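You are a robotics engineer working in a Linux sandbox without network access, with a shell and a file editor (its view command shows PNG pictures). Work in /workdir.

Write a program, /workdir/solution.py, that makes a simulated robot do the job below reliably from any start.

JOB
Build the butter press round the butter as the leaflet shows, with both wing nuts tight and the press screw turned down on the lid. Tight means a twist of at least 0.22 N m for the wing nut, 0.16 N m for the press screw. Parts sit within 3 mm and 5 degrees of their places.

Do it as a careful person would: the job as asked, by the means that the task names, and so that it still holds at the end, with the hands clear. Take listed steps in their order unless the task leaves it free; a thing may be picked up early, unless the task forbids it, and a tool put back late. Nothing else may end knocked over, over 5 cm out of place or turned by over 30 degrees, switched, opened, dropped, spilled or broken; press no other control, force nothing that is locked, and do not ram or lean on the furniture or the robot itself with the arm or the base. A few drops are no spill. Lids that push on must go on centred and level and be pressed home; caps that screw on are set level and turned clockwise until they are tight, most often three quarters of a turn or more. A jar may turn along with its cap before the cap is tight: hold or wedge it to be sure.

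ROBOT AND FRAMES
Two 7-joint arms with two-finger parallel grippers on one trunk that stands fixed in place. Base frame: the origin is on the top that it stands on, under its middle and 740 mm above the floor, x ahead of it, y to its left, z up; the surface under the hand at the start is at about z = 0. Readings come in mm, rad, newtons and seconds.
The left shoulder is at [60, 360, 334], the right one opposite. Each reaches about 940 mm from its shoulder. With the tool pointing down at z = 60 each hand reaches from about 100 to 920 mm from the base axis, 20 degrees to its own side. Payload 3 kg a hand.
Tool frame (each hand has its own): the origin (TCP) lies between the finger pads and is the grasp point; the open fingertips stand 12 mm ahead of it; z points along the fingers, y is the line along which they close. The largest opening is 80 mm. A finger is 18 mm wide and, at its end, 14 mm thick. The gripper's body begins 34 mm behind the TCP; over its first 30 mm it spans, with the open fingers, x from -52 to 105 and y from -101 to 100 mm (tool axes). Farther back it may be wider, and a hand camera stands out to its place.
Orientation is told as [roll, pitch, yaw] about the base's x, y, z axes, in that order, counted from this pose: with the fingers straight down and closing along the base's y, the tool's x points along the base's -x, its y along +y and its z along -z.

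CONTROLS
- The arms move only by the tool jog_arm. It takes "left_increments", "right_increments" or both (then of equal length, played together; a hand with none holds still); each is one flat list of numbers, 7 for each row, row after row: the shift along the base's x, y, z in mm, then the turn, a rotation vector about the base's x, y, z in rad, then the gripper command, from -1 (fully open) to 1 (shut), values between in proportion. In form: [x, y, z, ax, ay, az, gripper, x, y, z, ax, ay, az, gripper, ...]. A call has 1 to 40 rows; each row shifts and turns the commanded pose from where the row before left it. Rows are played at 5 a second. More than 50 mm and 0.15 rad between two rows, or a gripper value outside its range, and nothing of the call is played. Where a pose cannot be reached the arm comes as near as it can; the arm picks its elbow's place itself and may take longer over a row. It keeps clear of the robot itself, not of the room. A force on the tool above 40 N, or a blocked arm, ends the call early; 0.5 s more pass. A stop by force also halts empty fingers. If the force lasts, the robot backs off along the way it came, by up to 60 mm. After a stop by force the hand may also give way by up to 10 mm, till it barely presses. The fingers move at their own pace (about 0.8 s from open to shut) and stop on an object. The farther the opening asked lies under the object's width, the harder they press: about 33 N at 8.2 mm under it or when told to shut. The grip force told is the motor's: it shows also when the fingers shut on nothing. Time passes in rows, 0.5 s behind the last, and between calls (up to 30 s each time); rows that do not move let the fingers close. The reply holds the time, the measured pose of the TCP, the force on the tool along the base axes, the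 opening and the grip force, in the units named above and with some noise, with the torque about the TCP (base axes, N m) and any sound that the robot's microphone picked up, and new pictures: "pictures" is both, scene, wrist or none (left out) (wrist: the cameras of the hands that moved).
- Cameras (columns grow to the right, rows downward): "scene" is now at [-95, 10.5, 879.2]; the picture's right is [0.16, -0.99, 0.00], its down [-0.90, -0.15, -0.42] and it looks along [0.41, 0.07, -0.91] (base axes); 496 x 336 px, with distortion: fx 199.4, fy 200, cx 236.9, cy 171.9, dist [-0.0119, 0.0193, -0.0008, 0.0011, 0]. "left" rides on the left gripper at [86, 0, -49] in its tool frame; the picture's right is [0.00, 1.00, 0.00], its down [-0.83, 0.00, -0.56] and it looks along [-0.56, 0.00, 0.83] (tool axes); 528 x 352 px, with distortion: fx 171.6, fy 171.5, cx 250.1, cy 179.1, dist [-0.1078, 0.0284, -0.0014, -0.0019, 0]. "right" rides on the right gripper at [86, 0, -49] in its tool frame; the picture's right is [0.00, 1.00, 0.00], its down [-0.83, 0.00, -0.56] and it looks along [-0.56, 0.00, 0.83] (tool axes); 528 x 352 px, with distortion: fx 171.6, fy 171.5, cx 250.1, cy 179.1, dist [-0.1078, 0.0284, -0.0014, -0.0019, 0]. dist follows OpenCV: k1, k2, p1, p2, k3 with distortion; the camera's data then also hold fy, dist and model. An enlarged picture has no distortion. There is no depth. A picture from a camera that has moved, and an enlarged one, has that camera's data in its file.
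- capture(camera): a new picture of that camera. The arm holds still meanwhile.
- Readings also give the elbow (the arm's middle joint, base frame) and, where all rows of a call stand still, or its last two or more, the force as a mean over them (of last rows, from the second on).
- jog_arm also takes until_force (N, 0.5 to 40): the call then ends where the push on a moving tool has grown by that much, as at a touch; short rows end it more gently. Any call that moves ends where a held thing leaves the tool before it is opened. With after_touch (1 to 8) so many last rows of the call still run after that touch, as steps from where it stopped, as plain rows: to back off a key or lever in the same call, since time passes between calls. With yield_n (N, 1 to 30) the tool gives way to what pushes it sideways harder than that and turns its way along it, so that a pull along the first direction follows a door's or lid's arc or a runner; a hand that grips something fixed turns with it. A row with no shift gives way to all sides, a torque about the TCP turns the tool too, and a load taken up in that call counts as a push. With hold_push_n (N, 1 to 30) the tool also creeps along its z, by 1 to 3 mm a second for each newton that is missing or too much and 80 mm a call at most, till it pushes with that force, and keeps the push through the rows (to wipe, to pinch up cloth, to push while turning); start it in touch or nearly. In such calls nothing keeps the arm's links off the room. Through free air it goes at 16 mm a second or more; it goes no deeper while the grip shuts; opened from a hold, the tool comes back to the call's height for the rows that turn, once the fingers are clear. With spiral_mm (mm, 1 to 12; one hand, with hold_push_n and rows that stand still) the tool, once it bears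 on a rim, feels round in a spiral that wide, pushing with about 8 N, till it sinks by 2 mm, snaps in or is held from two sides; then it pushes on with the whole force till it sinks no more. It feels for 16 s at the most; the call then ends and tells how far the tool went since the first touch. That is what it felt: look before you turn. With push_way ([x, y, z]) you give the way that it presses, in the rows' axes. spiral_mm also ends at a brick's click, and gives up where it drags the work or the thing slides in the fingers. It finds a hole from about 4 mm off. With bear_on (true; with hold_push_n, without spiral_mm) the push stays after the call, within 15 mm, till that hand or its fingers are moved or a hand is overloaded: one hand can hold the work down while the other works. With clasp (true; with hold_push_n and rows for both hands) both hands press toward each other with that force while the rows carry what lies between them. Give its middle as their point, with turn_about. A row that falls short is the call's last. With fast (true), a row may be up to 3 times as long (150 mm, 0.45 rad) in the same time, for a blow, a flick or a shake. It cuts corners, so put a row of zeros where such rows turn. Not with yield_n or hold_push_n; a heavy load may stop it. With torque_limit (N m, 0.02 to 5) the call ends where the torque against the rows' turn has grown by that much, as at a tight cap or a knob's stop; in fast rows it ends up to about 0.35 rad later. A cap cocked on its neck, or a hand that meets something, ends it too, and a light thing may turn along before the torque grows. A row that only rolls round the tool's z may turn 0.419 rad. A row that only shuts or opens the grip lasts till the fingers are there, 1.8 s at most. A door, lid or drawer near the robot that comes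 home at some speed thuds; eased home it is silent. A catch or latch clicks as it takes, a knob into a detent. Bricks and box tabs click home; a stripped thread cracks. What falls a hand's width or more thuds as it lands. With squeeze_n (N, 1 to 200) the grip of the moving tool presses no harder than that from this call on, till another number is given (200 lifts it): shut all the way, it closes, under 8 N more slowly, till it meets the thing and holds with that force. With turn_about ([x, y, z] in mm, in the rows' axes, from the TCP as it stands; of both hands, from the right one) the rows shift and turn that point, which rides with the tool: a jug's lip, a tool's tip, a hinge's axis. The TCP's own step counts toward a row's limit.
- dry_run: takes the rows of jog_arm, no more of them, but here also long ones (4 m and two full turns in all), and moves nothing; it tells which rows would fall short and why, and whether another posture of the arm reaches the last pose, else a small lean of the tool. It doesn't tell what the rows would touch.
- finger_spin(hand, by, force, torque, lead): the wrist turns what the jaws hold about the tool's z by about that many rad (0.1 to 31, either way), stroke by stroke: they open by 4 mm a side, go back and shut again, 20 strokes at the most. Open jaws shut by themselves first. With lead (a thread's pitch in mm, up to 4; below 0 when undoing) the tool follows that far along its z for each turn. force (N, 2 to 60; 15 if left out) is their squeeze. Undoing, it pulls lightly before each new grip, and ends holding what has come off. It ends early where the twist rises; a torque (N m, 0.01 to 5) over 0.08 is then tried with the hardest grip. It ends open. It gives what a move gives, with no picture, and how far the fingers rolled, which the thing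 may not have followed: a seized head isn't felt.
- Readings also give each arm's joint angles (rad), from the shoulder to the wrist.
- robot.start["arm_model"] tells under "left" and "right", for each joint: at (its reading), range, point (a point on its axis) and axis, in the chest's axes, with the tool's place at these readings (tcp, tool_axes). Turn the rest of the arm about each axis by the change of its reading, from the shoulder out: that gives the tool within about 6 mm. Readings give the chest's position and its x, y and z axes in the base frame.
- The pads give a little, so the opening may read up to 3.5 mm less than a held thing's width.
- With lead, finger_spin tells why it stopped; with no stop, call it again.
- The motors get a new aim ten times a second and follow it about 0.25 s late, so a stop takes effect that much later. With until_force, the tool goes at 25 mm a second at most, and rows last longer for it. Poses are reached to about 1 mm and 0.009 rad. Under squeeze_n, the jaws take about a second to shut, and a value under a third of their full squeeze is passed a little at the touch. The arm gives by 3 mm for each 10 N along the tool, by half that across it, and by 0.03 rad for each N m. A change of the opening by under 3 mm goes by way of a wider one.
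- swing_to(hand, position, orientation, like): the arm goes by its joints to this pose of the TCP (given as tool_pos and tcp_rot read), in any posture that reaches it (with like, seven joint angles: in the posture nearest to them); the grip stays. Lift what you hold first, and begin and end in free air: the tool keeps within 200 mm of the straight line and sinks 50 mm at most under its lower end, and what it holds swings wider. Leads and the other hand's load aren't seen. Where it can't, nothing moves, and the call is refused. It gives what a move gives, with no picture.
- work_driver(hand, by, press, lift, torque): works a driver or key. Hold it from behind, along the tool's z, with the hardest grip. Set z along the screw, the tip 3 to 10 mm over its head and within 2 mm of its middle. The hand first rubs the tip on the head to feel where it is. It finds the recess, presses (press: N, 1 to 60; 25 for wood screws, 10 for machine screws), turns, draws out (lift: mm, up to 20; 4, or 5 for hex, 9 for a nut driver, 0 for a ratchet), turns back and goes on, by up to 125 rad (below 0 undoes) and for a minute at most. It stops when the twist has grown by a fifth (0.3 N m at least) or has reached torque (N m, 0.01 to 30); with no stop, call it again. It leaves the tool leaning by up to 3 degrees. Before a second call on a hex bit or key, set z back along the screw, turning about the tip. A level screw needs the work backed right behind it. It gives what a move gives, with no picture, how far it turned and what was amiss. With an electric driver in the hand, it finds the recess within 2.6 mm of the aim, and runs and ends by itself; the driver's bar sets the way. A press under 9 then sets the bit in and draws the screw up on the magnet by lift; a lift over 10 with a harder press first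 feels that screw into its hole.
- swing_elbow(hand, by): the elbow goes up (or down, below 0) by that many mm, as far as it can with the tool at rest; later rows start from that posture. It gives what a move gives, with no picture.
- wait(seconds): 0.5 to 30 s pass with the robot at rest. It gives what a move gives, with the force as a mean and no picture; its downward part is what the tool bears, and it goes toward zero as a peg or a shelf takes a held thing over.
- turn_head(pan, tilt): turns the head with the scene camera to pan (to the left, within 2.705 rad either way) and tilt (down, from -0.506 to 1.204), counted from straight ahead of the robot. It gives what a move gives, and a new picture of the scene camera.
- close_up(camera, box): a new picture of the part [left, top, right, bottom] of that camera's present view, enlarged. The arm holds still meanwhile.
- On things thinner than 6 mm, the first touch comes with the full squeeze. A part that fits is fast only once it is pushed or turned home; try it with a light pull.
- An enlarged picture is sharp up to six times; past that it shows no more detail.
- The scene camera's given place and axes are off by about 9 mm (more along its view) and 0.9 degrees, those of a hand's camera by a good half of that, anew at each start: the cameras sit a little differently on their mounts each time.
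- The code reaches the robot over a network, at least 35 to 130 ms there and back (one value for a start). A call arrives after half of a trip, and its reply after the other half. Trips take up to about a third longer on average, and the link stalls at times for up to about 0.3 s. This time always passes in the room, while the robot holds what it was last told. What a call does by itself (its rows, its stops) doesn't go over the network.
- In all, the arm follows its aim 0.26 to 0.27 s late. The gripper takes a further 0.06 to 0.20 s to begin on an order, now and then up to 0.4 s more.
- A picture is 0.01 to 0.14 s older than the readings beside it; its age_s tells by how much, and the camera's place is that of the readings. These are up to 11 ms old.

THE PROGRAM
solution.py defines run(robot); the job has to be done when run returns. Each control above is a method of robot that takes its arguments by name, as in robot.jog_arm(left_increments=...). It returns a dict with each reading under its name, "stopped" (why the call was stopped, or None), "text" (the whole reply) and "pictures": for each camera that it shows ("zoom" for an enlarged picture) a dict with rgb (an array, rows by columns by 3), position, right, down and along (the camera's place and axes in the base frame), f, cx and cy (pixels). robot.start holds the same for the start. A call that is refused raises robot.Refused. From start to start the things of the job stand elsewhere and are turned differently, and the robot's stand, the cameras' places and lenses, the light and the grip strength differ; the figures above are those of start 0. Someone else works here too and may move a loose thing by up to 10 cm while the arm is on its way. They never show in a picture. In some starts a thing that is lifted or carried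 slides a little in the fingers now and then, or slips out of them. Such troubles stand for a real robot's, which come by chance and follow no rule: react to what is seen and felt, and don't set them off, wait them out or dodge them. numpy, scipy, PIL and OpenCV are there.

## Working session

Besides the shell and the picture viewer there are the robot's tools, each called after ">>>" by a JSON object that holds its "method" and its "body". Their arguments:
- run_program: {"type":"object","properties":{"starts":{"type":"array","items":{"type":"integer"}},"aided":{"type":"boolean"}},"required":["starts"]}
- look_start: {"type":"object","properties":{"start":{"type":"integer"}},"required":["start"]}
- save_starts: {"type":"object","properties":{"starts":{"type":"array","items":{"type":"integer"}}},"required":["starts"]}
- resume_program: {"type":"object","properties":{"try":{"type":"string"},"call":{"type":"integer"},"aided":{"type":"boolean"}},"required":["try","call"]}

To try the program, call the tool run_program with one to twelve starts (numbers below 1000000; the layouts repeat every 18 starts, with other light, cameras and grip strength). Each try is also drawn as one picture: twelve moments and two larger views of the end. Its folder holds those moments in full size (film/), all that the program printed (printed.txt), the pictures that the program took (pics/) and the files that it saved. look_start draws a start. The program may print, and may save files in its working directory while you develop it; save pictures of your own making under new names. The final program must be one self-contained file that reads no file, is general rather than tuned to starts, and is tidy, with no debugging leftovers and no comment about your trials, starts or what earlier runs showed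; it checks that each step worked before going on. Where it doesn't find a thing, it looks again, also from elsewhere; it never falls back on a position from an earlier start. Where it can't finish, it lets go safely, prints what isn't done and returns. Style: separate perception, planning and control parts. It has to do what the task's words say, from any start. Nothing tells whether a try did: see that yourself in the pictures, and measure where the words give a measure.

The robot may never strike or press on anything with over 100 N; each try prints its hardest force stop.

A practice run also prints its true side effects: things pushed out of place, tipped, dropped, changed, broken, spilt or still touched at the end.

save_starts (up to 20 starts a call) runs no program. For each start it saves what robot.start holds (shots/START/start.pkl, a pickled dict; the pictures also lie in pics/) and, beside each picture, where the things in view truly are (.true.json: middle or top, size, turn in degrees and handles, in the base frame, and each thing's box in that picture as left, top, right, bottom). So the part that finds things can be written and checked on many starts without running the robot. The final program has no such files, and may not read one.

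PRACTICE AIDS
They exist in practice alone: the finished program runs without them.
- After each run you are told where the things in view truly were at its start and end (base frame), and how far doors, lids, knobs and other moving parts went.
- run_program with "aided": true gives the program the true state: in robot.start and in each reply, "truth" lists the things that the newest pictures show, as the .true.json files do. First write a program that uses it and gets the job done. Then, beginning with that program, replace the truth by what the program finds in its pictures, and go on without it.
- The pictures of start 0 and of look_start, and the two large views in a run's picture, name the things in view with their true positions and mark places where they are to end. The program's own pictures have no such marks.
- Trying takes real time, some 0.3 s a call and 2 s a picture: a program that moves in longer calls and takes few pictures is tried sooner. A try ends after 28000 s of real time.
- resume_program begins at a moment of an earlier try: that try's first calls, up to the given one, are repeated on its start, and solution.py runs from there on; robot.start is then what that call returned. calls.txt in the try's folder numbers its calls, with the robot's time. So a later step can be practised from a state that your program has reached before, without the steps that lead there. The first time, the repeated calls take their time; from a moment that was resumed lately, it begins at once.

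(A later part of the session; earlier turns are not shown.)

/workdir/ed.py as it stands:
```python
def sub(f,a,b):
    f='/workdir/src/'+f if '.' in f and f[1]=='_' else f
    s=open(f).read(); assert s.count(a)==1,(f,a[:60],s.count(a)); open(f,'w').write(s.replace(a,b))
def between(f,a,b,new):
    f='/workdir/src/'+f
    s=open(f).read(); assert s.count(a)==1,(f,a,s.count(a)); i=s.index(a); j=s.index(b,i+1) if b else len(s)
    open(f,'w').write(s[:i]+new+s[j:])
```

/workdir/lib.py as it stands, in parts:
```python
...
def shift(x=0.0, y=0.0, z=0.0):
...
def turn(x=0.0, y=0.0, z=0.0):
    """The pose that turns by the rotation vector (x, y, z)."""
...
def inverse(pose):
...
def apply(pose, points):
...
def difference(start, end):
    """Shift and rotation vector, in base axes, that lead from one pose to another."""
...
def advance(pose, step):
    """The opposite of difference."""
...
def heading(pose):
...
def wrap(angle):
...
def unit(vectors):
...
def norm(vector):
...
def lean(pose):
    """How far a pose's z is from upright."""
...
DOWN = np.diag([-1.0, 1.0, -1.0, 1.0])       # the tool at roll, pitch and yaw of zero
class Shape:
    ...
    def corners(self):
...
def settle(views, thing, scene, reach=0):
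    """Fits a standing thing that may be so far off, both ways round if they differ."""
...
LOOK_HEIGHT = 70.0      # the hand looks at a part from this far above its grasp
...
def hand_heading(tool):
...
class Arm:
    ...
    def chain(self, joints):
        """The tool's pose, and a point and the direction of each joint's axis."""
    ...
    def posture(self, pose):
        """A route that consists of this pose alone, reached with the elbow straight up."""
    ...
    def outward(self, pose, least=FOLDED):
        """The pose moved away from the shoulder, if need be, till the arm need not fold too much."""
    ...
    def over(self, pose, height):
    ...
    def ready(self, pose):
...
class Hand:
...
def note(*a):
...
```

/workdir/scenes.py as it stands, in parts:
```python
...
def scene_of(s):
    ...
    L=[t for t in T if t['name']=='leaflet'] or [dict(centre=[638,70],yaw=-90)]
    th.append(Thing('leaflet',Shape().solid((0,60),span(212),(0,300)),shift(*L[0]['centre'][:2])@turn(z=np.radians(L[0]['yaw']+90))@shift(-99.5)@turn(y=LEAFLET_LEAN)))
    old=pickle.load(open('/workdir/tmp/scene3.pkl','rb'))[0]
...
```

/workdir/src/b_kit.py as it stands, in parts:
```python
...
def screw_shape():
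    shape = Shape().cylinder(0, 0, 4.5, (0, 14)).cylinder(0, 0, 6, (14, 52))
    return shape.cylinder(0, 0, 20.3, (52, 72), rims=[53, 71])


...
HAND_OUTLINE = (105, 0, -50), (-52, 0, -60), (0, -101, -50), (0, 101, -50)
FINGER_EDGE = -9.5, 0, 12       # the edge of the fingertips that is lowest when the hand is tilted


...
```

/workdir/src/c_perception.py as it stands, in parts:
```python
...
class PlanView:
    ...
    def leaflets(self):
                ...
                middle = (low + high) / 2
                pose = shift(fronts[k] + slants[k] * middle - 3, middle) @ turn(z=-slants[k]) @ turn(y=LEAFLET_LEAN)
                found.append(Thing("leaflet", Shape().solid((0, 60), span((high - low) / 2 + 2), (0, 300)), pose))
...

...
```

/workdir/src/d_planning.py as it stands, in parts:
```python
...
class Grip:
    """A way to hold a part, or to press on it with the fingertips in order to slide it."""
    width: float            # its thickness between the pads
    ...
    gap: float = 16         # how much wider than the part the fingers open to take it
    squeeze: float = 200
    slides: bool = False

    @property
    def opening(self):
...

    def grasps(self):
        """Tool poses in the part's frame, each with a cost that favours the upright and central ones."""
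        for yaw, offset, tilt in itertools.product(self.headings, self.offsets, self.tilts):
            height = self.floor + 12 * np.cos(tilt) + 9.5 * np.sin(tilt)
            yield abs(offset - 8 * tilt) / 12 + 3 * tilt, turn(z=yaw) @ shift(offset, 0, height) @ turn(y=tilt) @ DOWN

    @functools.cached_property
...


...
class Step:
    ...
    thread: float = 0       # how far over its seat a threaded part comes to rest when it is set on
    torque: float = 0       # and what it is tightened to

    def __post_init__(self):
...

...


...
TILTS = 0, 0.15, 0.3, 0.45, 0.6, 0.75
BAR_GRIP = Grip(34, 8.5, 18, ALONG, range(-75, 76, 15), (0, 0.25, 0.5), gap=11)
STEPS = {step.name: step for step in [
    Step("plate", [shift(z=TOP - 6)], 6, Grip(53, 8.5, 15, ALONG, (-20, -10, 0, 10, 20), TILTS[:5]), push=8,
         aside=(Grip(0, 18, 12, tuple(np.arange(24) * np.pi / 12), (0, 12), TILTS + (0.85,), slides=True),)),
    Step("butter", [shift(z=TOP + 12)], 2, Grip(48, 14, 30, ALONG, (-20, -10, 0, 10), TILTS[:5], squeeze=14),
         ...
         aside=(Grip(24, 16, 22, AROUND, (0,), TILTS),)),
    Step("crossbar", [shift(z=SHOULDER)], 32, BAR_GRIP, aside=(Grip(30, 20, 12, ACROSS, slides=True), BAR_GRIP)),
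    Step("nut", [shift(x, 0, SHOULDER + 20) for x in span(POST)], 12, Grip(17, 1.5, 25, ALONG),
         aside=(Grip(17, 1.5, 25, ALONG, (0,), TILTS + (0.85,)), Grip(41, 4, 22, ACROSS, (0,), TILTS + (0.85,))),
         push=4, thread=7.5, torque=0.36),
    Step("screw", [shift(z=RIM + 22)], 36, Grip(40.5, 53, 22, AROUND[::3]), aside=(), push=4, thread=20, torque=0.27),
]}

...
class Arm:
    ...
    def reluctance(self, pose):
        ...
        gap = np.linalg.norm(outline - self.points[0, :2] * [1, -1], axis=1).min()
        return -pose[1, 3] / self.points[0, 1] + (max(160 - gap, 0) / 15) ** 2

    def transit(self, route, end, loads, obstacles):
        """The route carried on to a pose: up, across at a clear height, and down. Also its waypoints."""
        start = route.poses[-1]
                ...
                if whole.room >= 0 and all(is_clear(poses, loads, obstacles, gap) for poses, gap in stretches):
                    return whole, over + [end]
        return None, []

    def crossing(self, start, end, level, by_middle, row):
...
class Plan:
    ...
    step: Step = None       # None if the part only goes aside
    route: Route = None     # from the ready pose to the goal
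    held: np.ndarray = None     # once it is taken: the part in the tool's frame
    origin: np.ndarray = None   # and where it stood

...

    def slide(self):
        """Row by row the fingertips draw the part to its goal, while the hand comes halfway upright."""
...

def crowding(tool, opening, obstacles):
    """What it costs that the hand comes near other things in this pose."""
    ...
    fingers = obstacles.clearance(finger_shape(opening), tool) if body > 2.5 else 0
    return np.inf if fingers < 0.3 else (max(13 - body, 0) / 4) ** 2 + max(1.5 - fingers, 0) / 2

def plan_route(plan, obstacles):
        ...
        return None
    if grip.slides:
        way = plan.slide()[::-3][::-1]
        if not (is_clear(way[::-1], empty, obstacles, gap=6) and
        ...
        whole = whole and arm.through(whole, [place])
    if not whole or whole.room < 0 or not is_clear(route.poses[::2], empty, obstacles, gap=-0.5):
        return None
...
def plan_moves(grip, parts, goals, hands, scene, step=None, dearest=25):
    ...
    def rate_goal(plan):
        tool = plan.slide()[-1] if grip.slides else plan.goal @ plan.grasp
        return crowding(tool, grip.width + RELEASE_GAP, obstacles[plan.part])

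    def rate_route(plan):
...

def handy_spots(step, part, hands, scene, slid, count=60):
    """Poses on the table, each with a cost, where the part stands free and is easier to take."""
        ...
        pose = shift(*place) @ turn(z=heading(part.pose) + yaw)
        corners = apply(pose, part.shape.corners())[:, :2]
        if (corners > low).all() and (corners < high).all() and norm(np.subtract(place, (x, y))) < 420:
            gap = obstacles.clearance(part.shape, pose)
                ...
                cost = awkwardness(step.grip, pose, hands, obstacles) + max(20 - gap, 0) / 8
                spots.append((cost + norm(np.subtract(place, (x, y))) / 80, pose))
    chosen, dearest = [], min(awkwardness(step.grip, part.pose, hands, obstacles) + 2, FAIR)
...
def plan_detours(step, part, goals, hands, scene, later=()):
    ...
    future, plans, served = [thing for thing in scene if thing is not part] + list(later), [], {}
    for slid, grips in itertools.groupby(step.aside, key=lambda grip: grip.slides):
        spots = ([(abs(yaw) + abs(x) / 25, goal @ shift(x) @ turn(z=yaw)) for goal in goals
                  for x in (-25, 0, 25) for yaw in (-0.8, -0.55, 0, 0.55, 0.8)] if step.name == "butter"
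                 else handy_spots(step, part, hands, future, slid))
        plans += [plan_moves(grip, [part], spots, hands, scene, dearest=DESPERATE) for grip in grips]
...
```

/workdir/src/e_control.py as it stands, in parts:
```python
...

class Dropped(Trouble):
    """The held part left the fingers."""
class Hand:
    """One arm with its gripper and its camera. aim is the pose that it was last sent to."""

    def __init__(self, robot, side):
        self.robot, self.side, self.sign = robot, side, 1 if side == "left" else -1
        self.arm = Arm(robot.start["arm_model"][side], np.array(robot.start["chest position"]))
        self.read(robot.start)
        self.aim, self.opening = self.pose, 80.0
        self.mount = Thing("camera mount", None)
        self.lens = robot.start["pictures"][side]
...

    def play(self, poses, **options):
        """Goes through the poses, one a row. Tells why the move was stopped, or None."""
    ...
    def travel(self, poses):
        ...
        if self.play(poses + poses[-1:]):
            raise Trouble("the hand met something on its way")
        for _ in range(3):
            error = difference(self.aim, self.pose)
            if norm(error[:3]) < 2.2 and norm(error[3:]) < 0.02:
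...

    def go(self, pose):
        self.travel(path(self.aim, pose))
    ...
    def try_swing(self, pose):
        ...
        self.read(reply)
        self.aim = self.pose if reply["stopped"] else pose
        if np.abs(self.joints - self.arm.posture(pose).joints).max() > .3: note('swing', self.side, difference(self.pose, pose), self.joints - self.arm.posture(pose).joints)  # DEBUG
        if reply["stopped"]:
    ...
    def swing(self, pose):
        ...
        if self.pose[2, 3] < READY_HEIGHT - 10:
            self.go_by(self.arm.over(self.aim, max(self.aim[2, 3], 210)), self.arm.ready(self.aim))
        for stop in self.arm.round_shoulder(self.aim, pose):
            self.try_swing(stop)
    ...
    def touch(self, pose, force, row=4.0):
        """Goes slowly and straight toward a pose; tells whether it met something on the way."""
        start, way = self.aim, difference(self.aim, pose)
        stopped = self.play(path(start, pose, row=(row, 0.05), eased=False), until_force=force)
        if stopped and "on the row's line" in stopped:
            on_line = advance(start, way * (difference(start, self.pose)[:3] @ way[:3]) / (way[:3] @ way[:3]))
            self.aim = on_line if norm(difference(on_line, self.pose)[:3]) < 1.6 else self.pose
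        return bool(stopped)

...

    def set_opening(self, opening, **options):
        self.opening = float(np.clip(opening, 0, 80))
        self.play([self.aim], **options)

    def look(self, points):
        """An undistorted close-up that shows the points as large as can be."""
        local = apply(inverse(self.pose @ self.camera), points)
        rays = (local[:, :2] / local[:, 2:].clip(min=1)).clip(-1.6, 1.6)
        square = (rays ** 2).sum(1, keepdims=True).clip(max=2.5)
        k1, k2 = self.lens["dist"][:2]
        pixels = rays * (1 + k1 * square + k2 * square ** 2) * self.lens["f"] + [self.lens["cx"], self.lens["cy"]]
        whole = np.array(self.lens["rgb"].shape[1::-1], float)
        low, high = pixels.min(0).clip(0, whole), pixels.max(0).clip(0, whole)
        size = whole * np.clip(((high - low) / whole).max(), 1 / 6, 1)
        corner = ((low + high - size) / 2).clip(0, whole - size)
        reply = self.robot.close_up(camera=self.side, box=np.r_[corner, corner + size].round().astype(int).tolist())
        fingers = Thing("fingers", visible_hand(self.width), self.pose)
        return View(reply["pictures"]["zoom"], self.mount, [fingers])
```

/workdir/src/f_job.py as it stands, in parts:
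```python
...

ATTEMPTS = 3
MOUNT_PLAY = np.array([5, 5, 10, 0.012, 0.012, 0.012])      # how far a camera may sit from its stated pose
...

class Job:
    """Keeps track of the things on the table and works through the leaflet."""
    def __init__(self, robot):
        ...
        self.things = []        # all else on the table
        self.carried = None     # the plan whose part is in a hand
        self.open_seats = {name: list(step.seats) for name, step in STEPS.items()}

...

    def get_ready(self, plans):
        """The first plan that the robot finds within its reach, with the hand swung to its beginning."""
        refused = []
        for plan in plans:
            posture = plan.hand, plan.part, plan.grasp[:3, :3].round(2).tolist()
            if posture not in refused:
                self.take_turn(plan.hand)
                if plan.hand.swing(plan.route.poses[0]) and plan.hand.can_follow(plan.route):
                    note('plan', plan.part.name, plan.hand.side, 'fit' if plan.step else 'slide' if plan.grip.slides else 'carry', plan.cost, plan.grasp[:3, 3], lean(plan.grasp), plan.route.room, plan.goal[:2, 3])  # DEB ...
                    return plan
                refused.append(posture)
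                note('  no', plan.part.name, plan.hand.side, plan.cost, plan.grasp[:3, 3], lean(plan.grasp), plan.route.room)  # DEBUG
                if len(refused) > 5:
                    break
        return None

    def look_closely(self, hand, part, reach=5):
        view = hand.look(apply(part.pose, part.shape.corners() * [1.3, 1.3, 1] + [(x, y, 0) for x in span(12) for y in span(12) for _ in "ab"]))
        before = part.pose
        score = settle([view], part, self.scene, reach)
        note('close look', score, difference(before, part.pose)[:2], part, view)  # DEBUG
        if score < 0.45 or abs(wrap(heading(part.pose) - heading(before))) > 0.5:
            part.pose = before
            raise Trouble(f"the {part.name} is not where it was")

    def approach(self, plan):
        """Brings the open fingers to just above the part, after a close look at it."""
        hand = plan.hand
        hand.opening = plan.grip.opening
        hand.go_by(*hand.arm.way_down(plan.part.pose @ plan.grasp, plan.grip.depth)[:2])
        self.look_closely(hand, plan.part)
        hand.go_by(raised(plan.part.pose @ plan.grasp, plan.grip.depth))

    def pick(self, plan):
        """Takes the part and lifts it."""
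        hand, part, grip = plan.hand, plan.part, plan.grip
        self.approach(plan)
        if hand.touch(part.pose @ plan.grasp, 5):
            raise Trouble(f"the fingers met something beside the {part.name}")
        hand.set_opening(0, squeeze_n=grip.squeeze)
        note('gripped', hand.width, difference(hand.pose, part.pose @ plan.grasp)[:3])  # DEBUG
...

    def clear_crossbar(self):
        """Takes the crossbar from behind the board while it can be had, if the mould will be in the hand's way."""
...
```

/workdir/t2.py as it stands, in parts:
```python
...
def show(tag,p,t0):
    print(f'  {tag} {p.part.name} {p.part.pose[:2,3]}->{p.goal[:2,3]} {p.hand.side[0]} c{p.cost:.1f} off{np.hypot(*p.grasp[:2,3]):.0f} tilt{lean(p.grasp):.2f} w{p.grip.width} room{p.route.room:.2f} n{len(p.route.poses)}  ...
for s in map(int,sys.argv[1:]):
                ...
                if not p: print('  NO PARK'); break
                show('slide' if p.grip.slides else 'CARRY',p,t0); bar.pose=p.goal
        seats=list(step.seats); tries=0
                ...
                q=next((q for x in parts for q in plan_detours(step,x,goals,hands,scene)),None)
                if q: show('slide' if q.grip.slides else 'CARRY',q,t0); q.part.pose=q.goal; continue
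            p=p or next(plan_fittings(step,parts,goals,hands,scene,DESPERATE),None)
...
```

```bash
cd /workdir && rm -rf tmp/src_025 && cp -r src tmp/src_025 && python - <<'E'
from ed import *
sub('b_kit.py','(52, 72), rims=[53, 71])','(52, 71.5), rims=[52.5, 71.5])')
sub('b_kit.py','''FINGER_EDGE = -9.5, 0, 12       # the edge of the fingertips that is lowest when the hand is tilted
''','')
P='d_planning.py'
sub(P,'''    """A way to hold a part, or to press on it with the fingertips in order to slide it."""''','''    """A way to hold a part, or to set the open fingers behind it in order to rake it along."""''')
sub(P,'''    squeeze: float = 200
    slides: bool = False
''','''    squeeze: float = 200
    skews: tuple = (0,)     # how far the pads may stand askew to its faces
    rakes: bool = False
''')
sub(P,'''        for yaw, offset, tilt in itertools.product(self.headings, self.offsets, self.tilts):
            height = self.floor + 12 * np.cos(tilt) + 9.5 * np.sin(tilt)
            yield abs(offset - 8 * tilt) / 12 + 3 * tilt, turn(z=yaw) @ shift(offset, 0, height) @ turn(y=tilt) @ DOWN
''','''        for yaw, offset, skew, tilt in itertools.product(self.headings, self.offsets, self.skews, self.tilts):
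            height = self.floor + 12 * np.cos(tilt) + 9.5 * np.sin(tilt)
            yield (abs(offset - 8 * tilt) / 12 + 3 * tilt + 8 * abs(skew),
                   turn(z=yaw) @ shift(offset, 0, height) @ turn(z=skew) @ turn(y=tilt) @ DOWN)
''')
sub(P,'''    torque: float = 0       # and what it is tightened to
''','''    pitch: float = 0
    torque: float = 0       # what it is tightened to
''')
sub(P,'''(0, 0.25, 0.5), gap=11)''','''(0, 0.25, 0.5), gap=9)
RAKE_GAP = 4.5          # between raking fingers and the part, as they dip in behind it
RAKE = Grip(54, 8, 20, ACROSS, (17 + 9.5 + RAKE_GAP,), rakes=True)''')
sub(P,'''aside=(Grip(0, 18, 12, tuple(np.arange(24) * np.pi / 12), (0, 12), TILTS + (0.85,), slides=True),)),''',
'''aside=(Grip(53, 4, 18, ALONG, (-30, 0, 18, 36), TILTS + (0.85,), gap=26, skews=(0, -0.25, 0.25, -0.5, 0.5)),)),''')
sub(P,'''aside=(Grip(30, 20, 12, ACROSS, slides=True), BAR_GRIP)),''','''aside=(RAKE, BAR_GRIP)),''')
sub(P,'''push=4, thread=7.5, torque=0.36),''','''push=4, thread=7.5, pitch=1.25, torque=0.32),''')
sub(P,'''aside=(), push=4, thread=20, torque=0.27),''','''aside=(),
         push=4, thread=20, pitch=3, torque=0.26),''')
sub(P,'(max(160 - gap, 0) / 15) ** 2','(max(160 - gap, 0) / 12) ** 2')
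sub(P,'''up, across at a clear height, and down. Also its waypoints."""''','''up, across at a clear height, and down; or None."""''')
sub(P,'''                    return whole, over + [end]
        return None, []
''','''                    return whole
        return None
''')
sub(P,'''    route: Route = None     # from the ready pose to the goal
''','''    route: Route = None     # from the ready pose to the goal
    crossing: list = None   # the stretch of it from above the part to above the goal
''')
between(P,'''    def slide(self):''','''def crowding(''','''    def pull(self):
        """Row by row the raking fingers draw the part toward the hand's camera, up to its goal."""
        return path(self.part.pose @ self.grasp, self.goal @ self.grasp @ shift(RAKE_GAP), row=(4, 0.05), eased=False)


''')
sub(P,'''max(1.5 - fingers, 0) / 2''','''max(2.5 - fingers, 0) ** 2 / 2''')
between(P,'''    if grip.slides:
        way = plan.slide()''','''    if not whole or whole.room < 0 or''','''    if grip.rakes:
        whole = arm.follow(route, plan.pull())
        if apply(inverse(pick), place[:3, 3])[0] < 0 or not is_clear(plan.pull()[::3], empty, obstacles, gap=4):
            return None
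    else:
        arrival = arm.descent(place, plan.hover)
        if arrival.room >= 0 and plan.step and plan.step.thread:
            arrival = arm.follow(arrival, stroke(place, plan.goal[:3, 3], -np.pi - 0.3, row=0.4))
        if arrival.room < 0:
            return None
        lifted = arm.through(route, [raised(pick, grip.depth)])
        loads = [(hand_shape(grip.width), shift()), (plan.part.shape, inverse(plan.grasp))]
        across = arm.transit(lifted, raised(place, plan.hover), loads, obstacles)
        plan.crossing = across and across.poses[len(lifted.poses) - 1:]
        whole = across and arm.through(across, [place])
''')
sub(P,'''        tool = plan.slide()[-1] if grip.slides else plan.goal @ plan.grasp
        return crowding(tool, grip.width + RELEASE_GAP, obstacles[plan.part])
''','''        return crowding(plan.goal @ plan.grasp, grip.width + RELEASE_GAP, obstacles[plan.part])
''')
between(P,'''def handy_spots(''','''        corners = apply(pose, part.shape.corners())''','''def handy_spots(step, part, hands, scene, raked, count=60):
    """Poses on the table, each with a cost, where the part stands free and is easier to take."""
    obstacles, spots, (low, high) = Obstacles(scene), [], np.array(WORK_AREA).T
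    if raked:
        poses = [part.pose @ shift(y=way) for way in range(-80, 81, 4) if way]
    else:
        grid = itertools.product(*(np.arange(*ends, 24) for ends in WORK_AREA), (0, -0.2, 0.2, -0.8, 0.8, -1.6, 1.6))
        poses = [shift(x, y) @ turn(z=heading(part.pose) + yaw) for x, y, yaw in grid]
    for pose in poses:
        distance = norm((pose - part.pose)[:2, 3])
''')
sub(P,'''and norm(np.subtract(place, (x, y))) < 420:''','''and distance < 420:''')
sub(P,'''cost + norm(np.subtract(place, (x, y))) / 80, pose''','''cost + distance / 80, pose''')
sub(P,'''    for slid, grips in itertools.groupby(step.aside, key=lambda grip: grip.slides):''','''    for raked, grips in itertools.groupby(step.aside, key=lambda grip: grip.rakes):''')
sub(P,'future, slid))','future, raked))')
sub('t2.py',"show('slide' if p.grip.slides","show('rake' if p.grip.rakes")
sub('t2.py',"show('slide' if q.grip.slides","show('rake' if q.grip.rakes")
sub('t2.py',"tilt{lean(p.grasp):.2f}","tilt{lean(p.grasp):.2f} sk{abs(np.arcsin(p.grasp[0,1])) if p.part.name=='plate' else 0:.2f}")
s=open('allplan').read().replace("s/ tilt0.00//;","s/ tilt0.00//; s/ sk0.00//;"); open('allplan','w').write(s)
E
./allplan
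```

```text
0: | CARRY plate [258 298]->[268 300] r c5.5 sk0.25 room0.83 7s | rake crossbar [463 74]->[435 70] l c4.8 off31 room0.78 9s | CARRY crossbar [435 70]->[124 84] r c4.5 room0.78 5s | fit butter [237 472]->[291 64] l c8.5 tilt0.45 room0.00 2s | CARRY clamp [169 -180]->[172 -180] r c4.1 off20 tilt0.75 room0.12 9s | CARRY nut [167 -255]->[196 -204] r c3.5 tilt0.75 room0.13 13s | total 51
1: | NO PARK | NONE crossbar [array([496., 72])] 5 | total 22
2: | CARRY plate [270 290]->[268 300] r c6.1 sk0.50 room0.79 9s | CARRY butter [241 462]->[278 27] l c7.7 tilt0.85 room0.07 3s | fit nut [186 -235]->[280 -56] l c12.0 room1.02 1s | CARRY nut [328 -360]->[388 -372] r c-0.4 tilt0.15 room0.15 11s | total 33
3: | NO PARK | NONE crossbar [array([493., 60])] 5 | fit nut [196 -260]->[326 192] l c10.7 room0.10 0s | CARRY nut [249 -316]->[268 -324] r c2.6 tilt0.60 room0.14 12s | total 34
4: | CARRY plate [203 275]->[220 252] l c5.0 tilt0.60 room0.04 7s | CARRY crossbar [469 56]->[316 276] r c14.3 off45 tilt0.25 room0.78 7s | total 28
5: | CARRY crossbar [462 98]->[316 276] r c12.7 off60 tilt0.25 room0.76 6s | CARRY nut [215 -337]->[244 -276] r c5.8 tilt0.85 room0.14 12s | total 31
6: | CARRY plate [275 315]->[268 300] l c4.6 tilt0.60 sk0.25 room0.14 6s | rake crossbar [462 57]->[434 59] l c9.7 off31 room0.87 8s | CARRY crossbar [434 59]->[148 108] l c5.2 tilt0.25 room0.15 5s | fit clamp [273 -125]->[325 116] l c12.0 off35 tilt0.60 room0.94 11s | total 40
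7: | CARRY plate [157 219]->[172 180] l c7.3 tilt0.75 sk0.50 room0.14 8s | rake crossbar [475 35]->[455 36] l c5.3 off31 room0.89 10s | CARRY crossbar [455 36]->[196 156] r c6.2 room0.94 6s | CARRY butter [230 475]->[338 8] l c3.6 tilt0.60 room0.07 8s | CARRY nut [245 -358]->[292 -348] r c4.3 tilt0.85 room0.25 10s | total 50
8: | CARRY crossbar [476 -2]->[148 84] r c13.5 off75 tilt0.25 room1.04 5s | CARRY nut [144 -248]->[148 -180] r c3.8 tilt0.85 room0.15 11s | total 24
9: | fit plate [269 327]->[328 64] r c8.9 off20 room0.37 0s | rake crossbar [477 -3]->[453 0] r c6.4 off31 room0.74 9s | CARRY crossbar [453 0]->[412 228] l c6.4 room0.46 9s | total 31
10: | rake crossbar [473 9]->[449 12] l c3.0 off31 room0.89 10s | CARRY crossbar [449 12]->[148 84] r c4.2 room0.79 6s | CARRY nut [187 -265]->[220 -228] r c3.4 tilt0.75 room0.14 13s | total 41
11: | CARRY plate [162 231]->[172 180] r c8.2 off30 sk0.25 room0.90 11s | rake crossbar [464 110]->[448 111] l c2.2 off31 room0.83 11s | CARRY butter [245 459]->[313 13] l c5.9 off10 tilt0.85 room0.13 7s | CARRY nut [211 -275]->[244 -252] r c3.3 tilt0.75 room0.16 14s | CARRY nut [271 -340]->[268 -324] r c3.0 tilt0.75 room0.17 10s | total 64
12: | CARRY plate [215 288]->[532 468] l c5.6 tilt0.85 room0.15 6s | CARRY butter [239 474]->[265 43] l c5.7 tilt0.75 room0.07 7s | CARRY nut [157 -242]->[196 -204] r c3.7 tilt0.85 room0.16 12s | CARRY nut [340 -354]->[388 -372] r c-0.3 tilt0.15 room0.14 12s | total 46
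13: | NO PARK | NONE crossbar [array([492., 35])] 5 | fit nut [203 -238]->[338 -29] l c9.4 room1.01 0s | total 20
14: | CARRY plate [179 279]->[412 156] l c12.3 off18 tilt0.85 sk0.50 room0.09 7s | NO PARK | fit clamp [298 -132]->[324 -17] r c9.5 off35 tilt0.60 room0.16 0s | NONE crossbar [array([470., -11])] 5 | CARRY nut [167 -223]->[196 -204] r c3.3 tilt0.75 room0.20 13s | fit nut [196 -204]->[266 152] l c7.2 room0.00 1s | total 43
15: | CARRY plate [193 299]->[532 492] l c8.8 off18 tilt0.85 sk0.25 room0.16 8s | CARRY butter [298 456]->[293 70] l c4.9 off30 tilt0.30 room0.09 2s | CARRY nut [150 -245]->[148 -156] r c3.6 tilt0.75 room0.13 11s | CARRY nut [259 -333]->[268 -324] r c3.4 tilt0.85 room0.19 13s | total 40
16: | CARRY plate [242 287]->[508 468] l c9.4 tilt0.75 sk0.25 room0.06 20s | rake crossbar [456 20]->[432 20] l c3.8 off31 room0.81 8s | CARRY crossbar [432 20]->[172 -108] l c5.2 room0.84 6s | CARRY nut [156 -231]->[388 -276] r c4.6 tilt0.75 room0.13 15s | total 63
17: | CARRY plate [194 291]->[532 444] l c6.0 tilt0.75 room0.09 7s | CARRY crossbar [442 110]->[244 -108] l c5.9 room0.78 5s | fit clamp [184 -178]->[334 18] r c7.7 off15 tilt0.60 room0.00 2s | CARRY nut [188 -257]->[220 -228] r c3.2 tilt0.75 room0.14 12s | CARRY nut [222 -329]->[388 -396] r c4.7 tilt0.75 room0.15 12s | total 51
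```

```bash
cd /workdir && python - <<'E'
from ed import *
P='d_planning.py'
sub(P,"9.5 * np.sin(tilt)\n","9.5 * abs(np.sin(tilt))\n")
sub(P,"+ 3 * tilt + 8 * abs(skew)","+ 3 * abs(tilt) + 8 * abs(skew)")
sub(P,"(17 + 9.5 + RAKE_GAP,), rakes=True)","(17 + 9.5 + RAKE_GAP,), (0, -0.12, -0.24), rakes=True)")
E
python build.py; cat > t7.py <<'E'
from scenes import *
np.set_printoptions(precision=1,suppress=True,linewidth=200)
for s in (1,3,13,14,4,5,8,6):
    scene=scene_of(s); hands=hands_of(s); B=scene[0]; bar=[t for t in scene if t.name=='crossbar'][0]
    rest=[t for t in scene if t is not bar]; print('start',s,bar.pose[:2,3])
    for c,g in RAKE.grasps():
        p=bar.pose@g
        if p[0,3]<bar.pose[0,3]: continue
        out=[]
        for d in (0,20,40):
            q=p@shift(d); q[2,3]=p[2,3]
            cl=sorted((Obstacles([t]).clearance(hand_shape(70),q),t.name) for t in rest)[0]
            out.append(f'{cl[1]} {cl[0]:.1f}')
        print('  ',round(lean(g),2),out)
    sp=handy_spots(STEPS['crossbar'],bar,hands,rest,True); print('  spots',[(round(c,1),p[:2,3]) for c,p in sp][:4])
E
python t7.py
```

```text
start 1 [496.  72.]
   0.0 ['leaflet -7.9', 'leaflet 10.0', 'board 26.0']
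   0.12 ['leaflet 0.3', 'leaflet 18.1', 'board 19.1']
   0.24 ['leaflet 5.0', 'leaflet 22.4', 'board 16.6']
  spots [(np.float64(0.4), array([448.,  72.])), (np.float64(0.8), array([420.,  72.]))]
start 3 [493.  60.]
   0.0 ['leaflet -14.4', 'leaflet 3.5', 'leaflet 21.4']
   0.12 ['leaflet -6.3', 'leaflet 11.5', 'board 14.2']
   0.24 ['leaflet -2.6', 'board 3.4', 'board 2.0']
  spots [(np.float64(0.6), array([441. ,  60.9]))]
start 13 [492.  35.]
   0.0 ['leaflet -5.4', 'leaflet 12.4', 'board 26.0']
   0.12 ['leaflet 2.7', 'board 14.2', 'board 14.2']
   0.24 ['board 2.0', 'board 2.0', 'board 2.0']
  spots [(np.float64(3.8), array([452.3,  39.9]))]
start 14 [470. -11.]
   0.0 ['leaflet 2.0', 'leaflet 19.9', 'board 17.9']
   0.12 ['leaflet 10.2', 'board 14.2', 'board 9.7']
   0.24 ['board 2.0', 'board 2.0', 'board 2.0']
  spots [(np.float64(7.6), array([446. , -12.3]))]
start 4 [469.  56.]
   0.0 ['leaflet 15.2', 'board 26.0', 'board 26.0']
   0.12 ['board 14.2', 'board 14.2', 'board 14.2']
   0.24 ['board 2.0', 'board 2.0', 'board 2.0']
  spots [(np.float64(3.4), array([453.2,  53.8]))]
start 5 [462.  98.]
   0.0 ['leaflet 17.0', 'board 26.0', 'board 26.0']
   0.12 ['board 14.2', 'board 14.2', 'board 14.2']
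   0.24 ['board 10.1', 'board 2.0', 'board 2.0']
  spots [(np.float64(-0.0), array([442.1,  95.6])), (np.float64(3.8), array([414.4,  92.2]))]
start 8 [476.  -2.]
   0.0 ['leaflet 8.9', 'board 26.0', 'board 26.0']
   0.12 ['leaflet 14.0', 'board 14.2', 'board 14.2']
   0.24 ['board 3.0', 'board 2.0', 'board 2.0']
  spots [(np.float64(2.5), array([448.7,  -8.3]))]
start 6 [462.  57.]
   0.0 ['leaflet 3.9', 'leaflet 21.7', 'board 26.0']
   0.12 ['leaflet 12.0', 'board 14.2', 'board 14.2']
   0.24 ['board 2.0', 'board 2.0', 'board 2.0']
  spots [(np.float64(2.1), array([434.1,  59.4]))]
```

```bash
cd /workdir && cat > t8.py <<'E'
from vv import *
for run in ('023_start1','023_start3','024_start3','024_start7'):
    shots,views=views_of(run)
    sc=views[1][2]
    print(run,[(t.pose[:2,3].round(),round(np.degrees(heading(t.pose))),t.shape.boxes[0][1]) for t in sc if t.name=='leaflet'], [(t['centre'],t['size']) for s in list(shots.values())[:9] for t in s['truth'] if t['name']=='leaflet'][:1])
E
python t8.py; python vv.py 023_start3 $(python - <<'E'
from vv import *
shots,views=views_of('023_start3'); print(' '.join(f'{n}r' for n in list(shots)[4:8]))
E
)
```

```text
023_start1 [(array([545.,  79.]), 0, array([ 60., 209., 300.])), (array([ 464., -507.]), -5, array([ 60.,  99., 300.])), (array([542.,  -9.]), 1, array([ 60., 129., 300.]))] [([638.0, 70.0, 133.0], [420.0, 193.0, 265.0])]
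023_start3 [(array([534.,  47.]), 2, array([ 60., 181., 300.])), (array([ 422., -514.]), 1, array([ 60.,  84., 300.])), (array([533.,  65.]), 1, array([ 60.,  71., 300.])), (array([533., 118.]), 2, array([ 60., 106., 300.]))] [([629.0, 13.0, 133.0], [420.0, 193.0, 265.0])]Traceback (most recent call last):
  File "/workdir/t8.py", line 4, in <module>
    sc=views[1][2]
       ~~~~~^^^
IndexError: list index out of range
```

View /workdir/tmp/a.png

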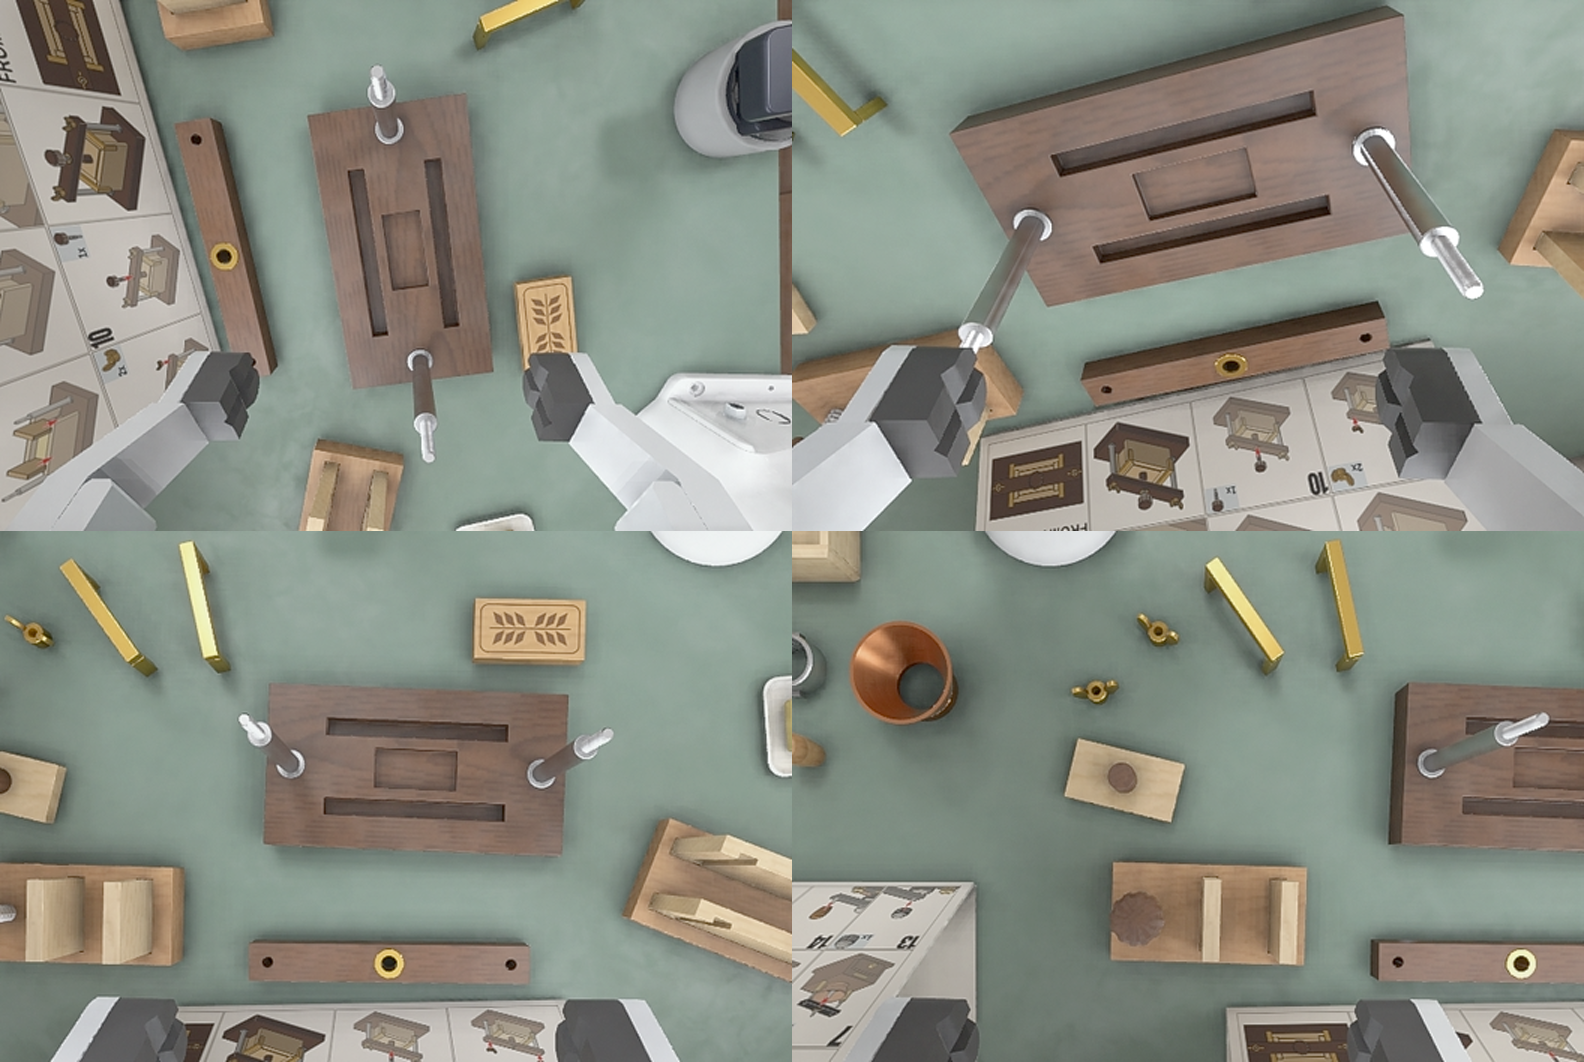

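```bash
cd /workdir && python - <<'E'
from ed import *
P='d_planning.py'
sub(P,"RAKE_GAP = 4.5 ","RAKE_GAP = 3.5 ")
sub(P,"RAKE = Grip(54, 8, 20, ACROSS, (17 + 9.5 + RAKE_GAP,)","RAKE = Grip(54, 12, 16, ACROSS, (17 + 9 + RAKE_GAP,)")
sub(P,"empty, obstacles, gap=4):\n            return None\n    else","empty, obstacles, gap=0):\n            return None\n    else")
sub('c_perception.py',"slants[k] * middle - 3, middle","slants[k] * middle - 1, middle")
sub('scenes.py','shift(-99.5)','shift(-97.5)')
E
python build.py; python t7.py | head -15; ./allplan 1 3 13 14 4 5 8 17
```

```text
start 1 [496.  72.]
   0.0 ['leaflet -3.0', 'leaflet 15.0', 'board 30.0']
   0.12 ['leaflet 5.2', 'leaflet 23.0', 'board 18.2']
   0.24 ['leaflet 9.9', 'leaflet 27.4', 'board 16.1']
  spots [(np.float64(0.4), array([452.,  72.])), (np.float64(0.7), array([424.,  72.]))]
start 3 [493.  60.]
   0.0 ['leaflet -9.5', 'leaflet 8.4', 'leaflet 26.3']
   0.12 ['leaflet -1.4', 'leaflet 16.4', 'board 18.2']
   0.24 ['leaflet 2.3', 'board 6.0', 'board 6.0']
  spots [(np.float64(0.5), array([441. ,  60.9]))]
start 13 [492.  35.]
   0.0 ['leaflet -0.5', 'leaflet 17.3', 'board 30.0']
   0.12 ['leaflet 7.6', 'board 18.2', 'board 18.2']
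   0.24 ['board 6.0', 'board 6.0', 'board 6.0']
  spots [(np.float64(3.1), array([452.3,  39.9]))]

1: | rake crossbar [496 72]->[456 72] l c4.2 off30 tilt0.24 room0.57 5s | total 15
3: | rake crossbar [493 60]->[441 61] l c9.0 off30 tilt0.24 room0.56 11s | CARRY crossbar [441 61]->[148 108] r c4.2 room0.83 6s | fit nut [196 -260]->[326 192] l c10.7 room0.10 0s | CARRY nut [249 -316]->[268 -324] r c2.6 tilt0.60 room0.14 12s | total 36
13: | rake crossbar [492 35]->[452 40] l c10.6 off30 tilt0.12 room0.77 9s | CARRY crossbar [452 40]->[172 60] l c5.8 room0.15 5s | fit nut [203 -238]->[338 -29] l c9.4 room1.01 0s | total 21
14: | CARRY plate [179 279]->[412 156] l c12.0 off18 tilt0.85 sk0.50 room0.09 9s | rake crossbar [470 -11]->[446 -12] l c10.5 off30 tilt0.12 room0.65 10s | CARRY crossbar [446 -12]->[388 204] l c9.1 off15 room0.32 5s | fit clamp [298 -132]->[324 -17] r c9.5 off35 tilt0.60 room0.16 0s | CARRY nut [167 -223]->[196 -204] r c3.3 tilt0.75 room0.20 14s | fit nut [196 -204]->[266 152] l c7.2 room0.00 1s | total 49
4: | CARRY plate [203 275]->[220 252] l c5.0 tilt0.60 room0.04 8s | CARRY crossbar [469 56]->[316 276] r c12.4 off45 tilt0.25 room0.78 8s | total 30
5: | CARRY crossbar [462 98]->[316 276] r c11.2 off45 tilt0.25 room0.78 7s | CARRY nut [215 -337]->[244 -276] r c5.8 tilt0.85 room0.14 12s | total 33
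8: | CARRY crossbar [476 -2]->[148 84] r c12.4 off75 tilt0.25 room1.04 5s | CARRY nut [144 -248]->[148 -180] r c3.8 tilt0.85 room0.15 13s | total 26
17: | CARRY plate [194 291]->[532 444] l c6.0 tilt0.75 room0.09 9s | CARRY crossbar [442 110]->[244 -108] l c5.9 room0.78 6s | fit clamp [184 -178]->[334 18] r c7.7 off15 tilt0.60 room0.00 3s | CARRY nut [188 -257]->[220 -228] r c3.2 tilt0.75 room0.14 13s | CARRY nut [222 -329]->[388 -396] r c4.7 tilt0.75 room0.15 12s | total 57
```

```bash
cd /workdir && python - <<'E'
from ed import *
C='e_control.py'
sub(C,'''    """One arm with its gripper and its camera. aim is the pose that it was last sent to."""
''','''    """One arm with its gripper and its camera.

    The robot takes steps, not poses, so aim keeps count of the pose that the hand was last sent to.
    A stop makes that count unsure; doubt is its variance, against that of the hand's arrivals.
    """
''')
sub(C,'''        self.aim, self.opening = self.pose, 80.0
''','''        self.aim, self.doubt, self.opening = self.pose, 1.0, 80.0
''')
between(C,'''    def play(self, poses''','''    def go(self''','''    def lose_count(self):
        self.aim, self.doubt = self.pose, 6.0

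    def play(self, poses, **options):
        """Goes through the poses, one a row. Tells why the move was stopped, or None."""
        for first in range(0, len(poses), 40):
            batch = poses[first:first + 40]
            try:
                reply = self.robot.jog_arm(**self.increments(batch), **options)
            except self.robot.Refused as refusal:
                raise Trouble(f"a move was refused ({refusal})") from None
            self.read(reply)
            self.aim = batch[-1]
            self.reply = reply  # DEBUG
            if reply["stopped"]:
                "row's line" in reply["stopped"] or note('stop', reply["stopped"], self.pose[:3, 3], self.force, self.torque)  # DEBUG
                self.lose_count()
                if "left the tool" in reply["stopped"]:
                    raise Dropped("the part slipped out of the fingers")
                return reply["stopped"]
        return None

    def travel(self, poses):
        """A move through free air, which must arrive. Where it arrives sets the aim right."""
        for _ in range(2):
            end = poses[-1]
            if self.play(poses + [end]):
                raise Blocked("the hand met something on its way")
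            error, trust = difference(end, self.pose), self.doubt / (self.doubt + 1)
            if norm(error[:3]) > 3 or norm(error[3:]) > .02: note('off', error, self.doubt, self.joints)  # DEBUG
            if norm(error[:3]) > 12 or norm(error[3:]) > 0.1:
                self.lose_count()
                raise Blocked("the arm fell short")
            if norm(error[:3]) > 3.5 or norm(error[3:]) > 0.025:
                trust = 0.85
            self.aim, self.doubt = advance(end, trust * error), trust + 0.02
            if trust * norm(error[:3]) < 1:
                return
            poses = path(self.aim, end)

''')
sub(C,'''class Dropped(Trouble):''','''class Blocked(Trouble):
    """The arm did not get where it was sent."""


class Dropped(Trouble):''')
sub(C,'''        self.aim = self.pose if reply["stopped"] else pose
''','''        self.aim, self.doubt = pose, 0.2
''')
sub(C,'''            raise Trouble("the hand met something on its way")
        return True
''','''            self.lose_count()
            raise Blocked("the hand met something on its way")
        return True

    def withdraw(self):
        """Takes the hand up to where it can swing; if the other arm is in the way, it first draws back from it."""
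        for _ in range(4):
            try:
                return self.go_by(self.arm.over(self.aim, max(self.aim[2, 3], 210)), self.arm.ready(self.aim))
            except Blocked:
                self.play(path(self.aim, shift(25, self.sign * np.sign(self.sign * (self.front - self.aim)[1, 3]) * 25) @ self.aim))
        raise Blocked("the arm is stuck")
''')
sub(C,'''self.play(path(self.aim, shift(25, self.sign * np.sign(self.sign * (self.front - self.aim)[1, 3]) * 25) @ self.aim))''',
'''self.play(path(self.aim, shift(*35 * unit((self.front - self.aim)[:2, 3])) @ self.aim))''')
sub(C,'''            self.go_by(self.arm.over(self.aim, max(self.aim[2, 3], 210)), self.arm.ready(self.aim))
        for stop''','''            self.withdraw()
        for stop''')
sub(C,'''        start, way = self.aim, difference(self.aim, pose)
''','''        start, way, doubt = self.aim, difference(self.aim, pose), self.doubt
''')
sub(C,'''            self.aim = on_line if norm(difference(on_line, self.pose)[:3]) < 1.6 else self.pose
''','''            if norm(difference(on_line, self.pose)[:3]) < 2:
                self.aim, self.doubt = on_line, doubt + 1
''')
sub(C,'''    def set_opening(self, opening, **options):
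        self.opening = float(np.clip(opening, 0, 80))
        self.play([self.aim], **options)
''','''    def set_opening(self, opening, **options):
        self.opening = float(np.clip(opening, 0, 80))
        if self.play([self.aim], **options):
            self.play([self.aim], **options)

    def twist(self, axis, drop, torque, row):
        """Turns half a turn clockwise about an upright axis; tells whether it ended early, at this torque.

        Once the work resists, the hand goes on by small steps and measures at rest.
        """
        start = self.aim
        if not self.play(stroke(start, axis, -np.pi, drop, row), torque_limit=torque / 2):
            return False
        while wrap(hand_heading(self.aim) - hand_heading(start) + np.pi / 2) > -np.pi / 2:
            onward = stroke(self.aim, axis, -0.04)
            self.play(onward * 3)
            note('  creep', wrap(hand_heading(self.pose) - hand_heading(start)), self.torque, self.force, self.width)  # DEBUG
            if self.torque[2] > torque:
                return True
        return False
''')
J='f_job.py'
between(J,'''ATTEMPTS = 3''','''class Job''','''ATTEMPTS = 5
MOUNT_PLAY = np.array([5, 5, 10, 0.012, 0.012, 0.012])      # how far a camera may sit from its stated pose
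PRESS_PLAY = np.array([3, 3, 0.3, 0.002, 0.002, 0.03])
SEARCH = [(0, 0), (0, 0), (1.2, 0), (-1.2, 0), (0, 1.2), (0, -1.2), (1.3, 1.3), (-1.3, -1.3), (1.3, -1.3), (-1.3, 1.3),
          (2.4, 0), (-2.4, 0)]


''')
sub(J,'''        self.carried = None     # the plan whose part is in a hand
''','''        self.plan = None        # the plan that is being carried out
        self.blocked = set()    # the postures that the robot did not reach
''')
between(J,'''    def get_ready(''','''    def clear_crossbar(''','''    def get_ready(self, plans):
        """The first plan that the robot finds within its reach, with the hand swung to its beginning."""
        refused = set()
        for plan in plans:
            if plan.posture() not in refused | self.blocked:
                self.take_turn(plan.hand)
                if plan.hand.swing(plan.route.poses[0]) and plan.hand.can_follow(plan.route):
                    note('plan', plan.part.name, plan.hand.side, 'fit' if plan.step else 'rake' if plan.grip.rakes else 'carry', plan.cost, plan.grasp[:3, 3], lean(plan.grasp), plan.route.room, plan.goal[:2, 3])  # DEBUG
                    self.plan = plan
                    return plan
                refused.add(plan.posture())
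                note('  no', plan.part.name, plan.hand.side, plan.cost, plan.grasp[:3, 3], lean(plan.grasp), plan.route.room)  # DEBUG
                if len(refused) > 5:
                    break
        return None

    def look_closely(self, hand, part, reach=5):
        view = hand.look(surroundings(part, 15 + reach))
        before = part.pose
        score = settle([view], part, self.scene, reach)
        note('close look', score, difference(before, part.pose)[:2], part, view)  # DEBUG
        if score < 0.45 or abs(wrap(heading(part.pose) - heading(before))) > 0.5:
            part.pose = before
            raise Trouble(f"the {part.name} is not where it was")

    def approach(self, plan):
        """Brings the open fingers down round the part, after a close look at it."""
        hand, part = plan.hand, plan.part
        hand.opening = plan.grip.opening
        hand.go_by(*hand.arm.way_down(part.pose @ plan.grasp, plan.grip.depth)[:2])
        self.look_closely(hand, part)
        hand.go_by(raised(part.pose @ plan.grasp, plan.grip.depth))
        if hand.touch(part.pose @ plan.grasp, 5):
            note('met', difference(part.pose @ plan.grasp, hand.pose), hand.force)  # DEBUG
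            raise Trouble(f"the fingers met something beside the {part.name}")

    def pick(self, plan):
        """Takes the part, and lifts it."""
        hand, part, grip = plan.hand, plan.part, plan.grip
        self.approach(plan)
        hand.set_opening(0, squeeze_n=grip.squeeze)
        note('gripped', hand.width, difference(hand.pose, part.pose @ plan.grasp)[:3])  # DEBUG
        if not -4.5 < hand.width - grip.width < 2.5 + 45 * abs(plan.skew):
            raise Trouble(f"the fingers did not get the {part.name}")
        plan.held, plan.origin = inverse(hand.pose) @ part.pose, part.pose
        plan.held[1, 3] = inverse(plan.grasp)[1, 3]
        if hand.width < grip.width + 2:
            plan.held = inverse(plan.grasp) @ shift(*plan.grasp[:3, 3]) @ turn(z=plan.skew) @ shift(*-plan.grasp[:3, 3]) if plan.skew else plan.held
        hand.rise(grip.depth)

    def carry(self, plan, back=False):
        way = plan.crossing[::-1] if back else plan.crossing
        plan.hand.travel(path(plan.hand.aim, way[0]) + way[1:])
        if plan.hand.width < plan.grip.width - 5:
            raise Dropped("the part slipped out of the fingers")

    def release(self, plan):
        hand = plan.hand
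        plan.part.pose, plan.held = hand.pose @ plan.held, None
        hand.set_opening(plan.step and plan.step.turning_opening or hand.width + RELEASE_GAP + 1)
        hand.rise(plan.grip.depth)
        hand.go_by(hand.arm.outward(raised(hand.aim, 40)))

    def set_down(self, plan, goal):
        """Lowers the held part from above a goal till it stands, and lets it go."""
        plan.hand.go(raised(goal @ plan.grasp, max((plan.hand.aim - goal @ plan.grasp)[2, 3], 0)))
        plan.hand.touch(raised(goal @ plan.grasp, -8), 4, row=2.5)
        note('set down', difference(goal, plan.hand.pose @ plan.held))  # DEBUG
        self.release(plan)
        plan.part.pose = levelled(plan.part.pose, goal[2, 3])

    def rake(self, plan):
        hand = plan.hand
        self.approach(plan)
        start, end = hand.aim, plan.pull()[-1]
        hand.touch(end, 8)
        note('raked', difference(end, hand.pose), hand.force)  # DEBUG
        plan.part.pose = shift(*(hand.aim @ shift(-RAKE_GAP) - start)[:2, 3]) @ plan.part.pose
        hand.go(shift(*3 * unit((start - end)[:2, 3])) @ hand.aim)
        hand.go_by(hand.arm.outward(raised(hand.aim, LOOK_HEIGHT)))

    def move_aside(self, step, later=()):
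        """Moves one of the step's parts to where it is easier to take; tells whether there was a way."""
        plans = (plan_detours(step, part, self.goals(step), self.hands, self.scene, later) for part in self.parts(step))
        plan = self.get_ready(itertools.chain.from_iterable(plans))
        if not plan:
            return False
        if plan.grip.rakes:
            self.rake(plan)
        else:
            self.pick(plan)
            self.carry(plan)
            self.set_down(plan, plan.goal)
        self.look_closely(plan.hand, plan.part, reach=10)
        return True

''')
E
```

```text
(no output)
```

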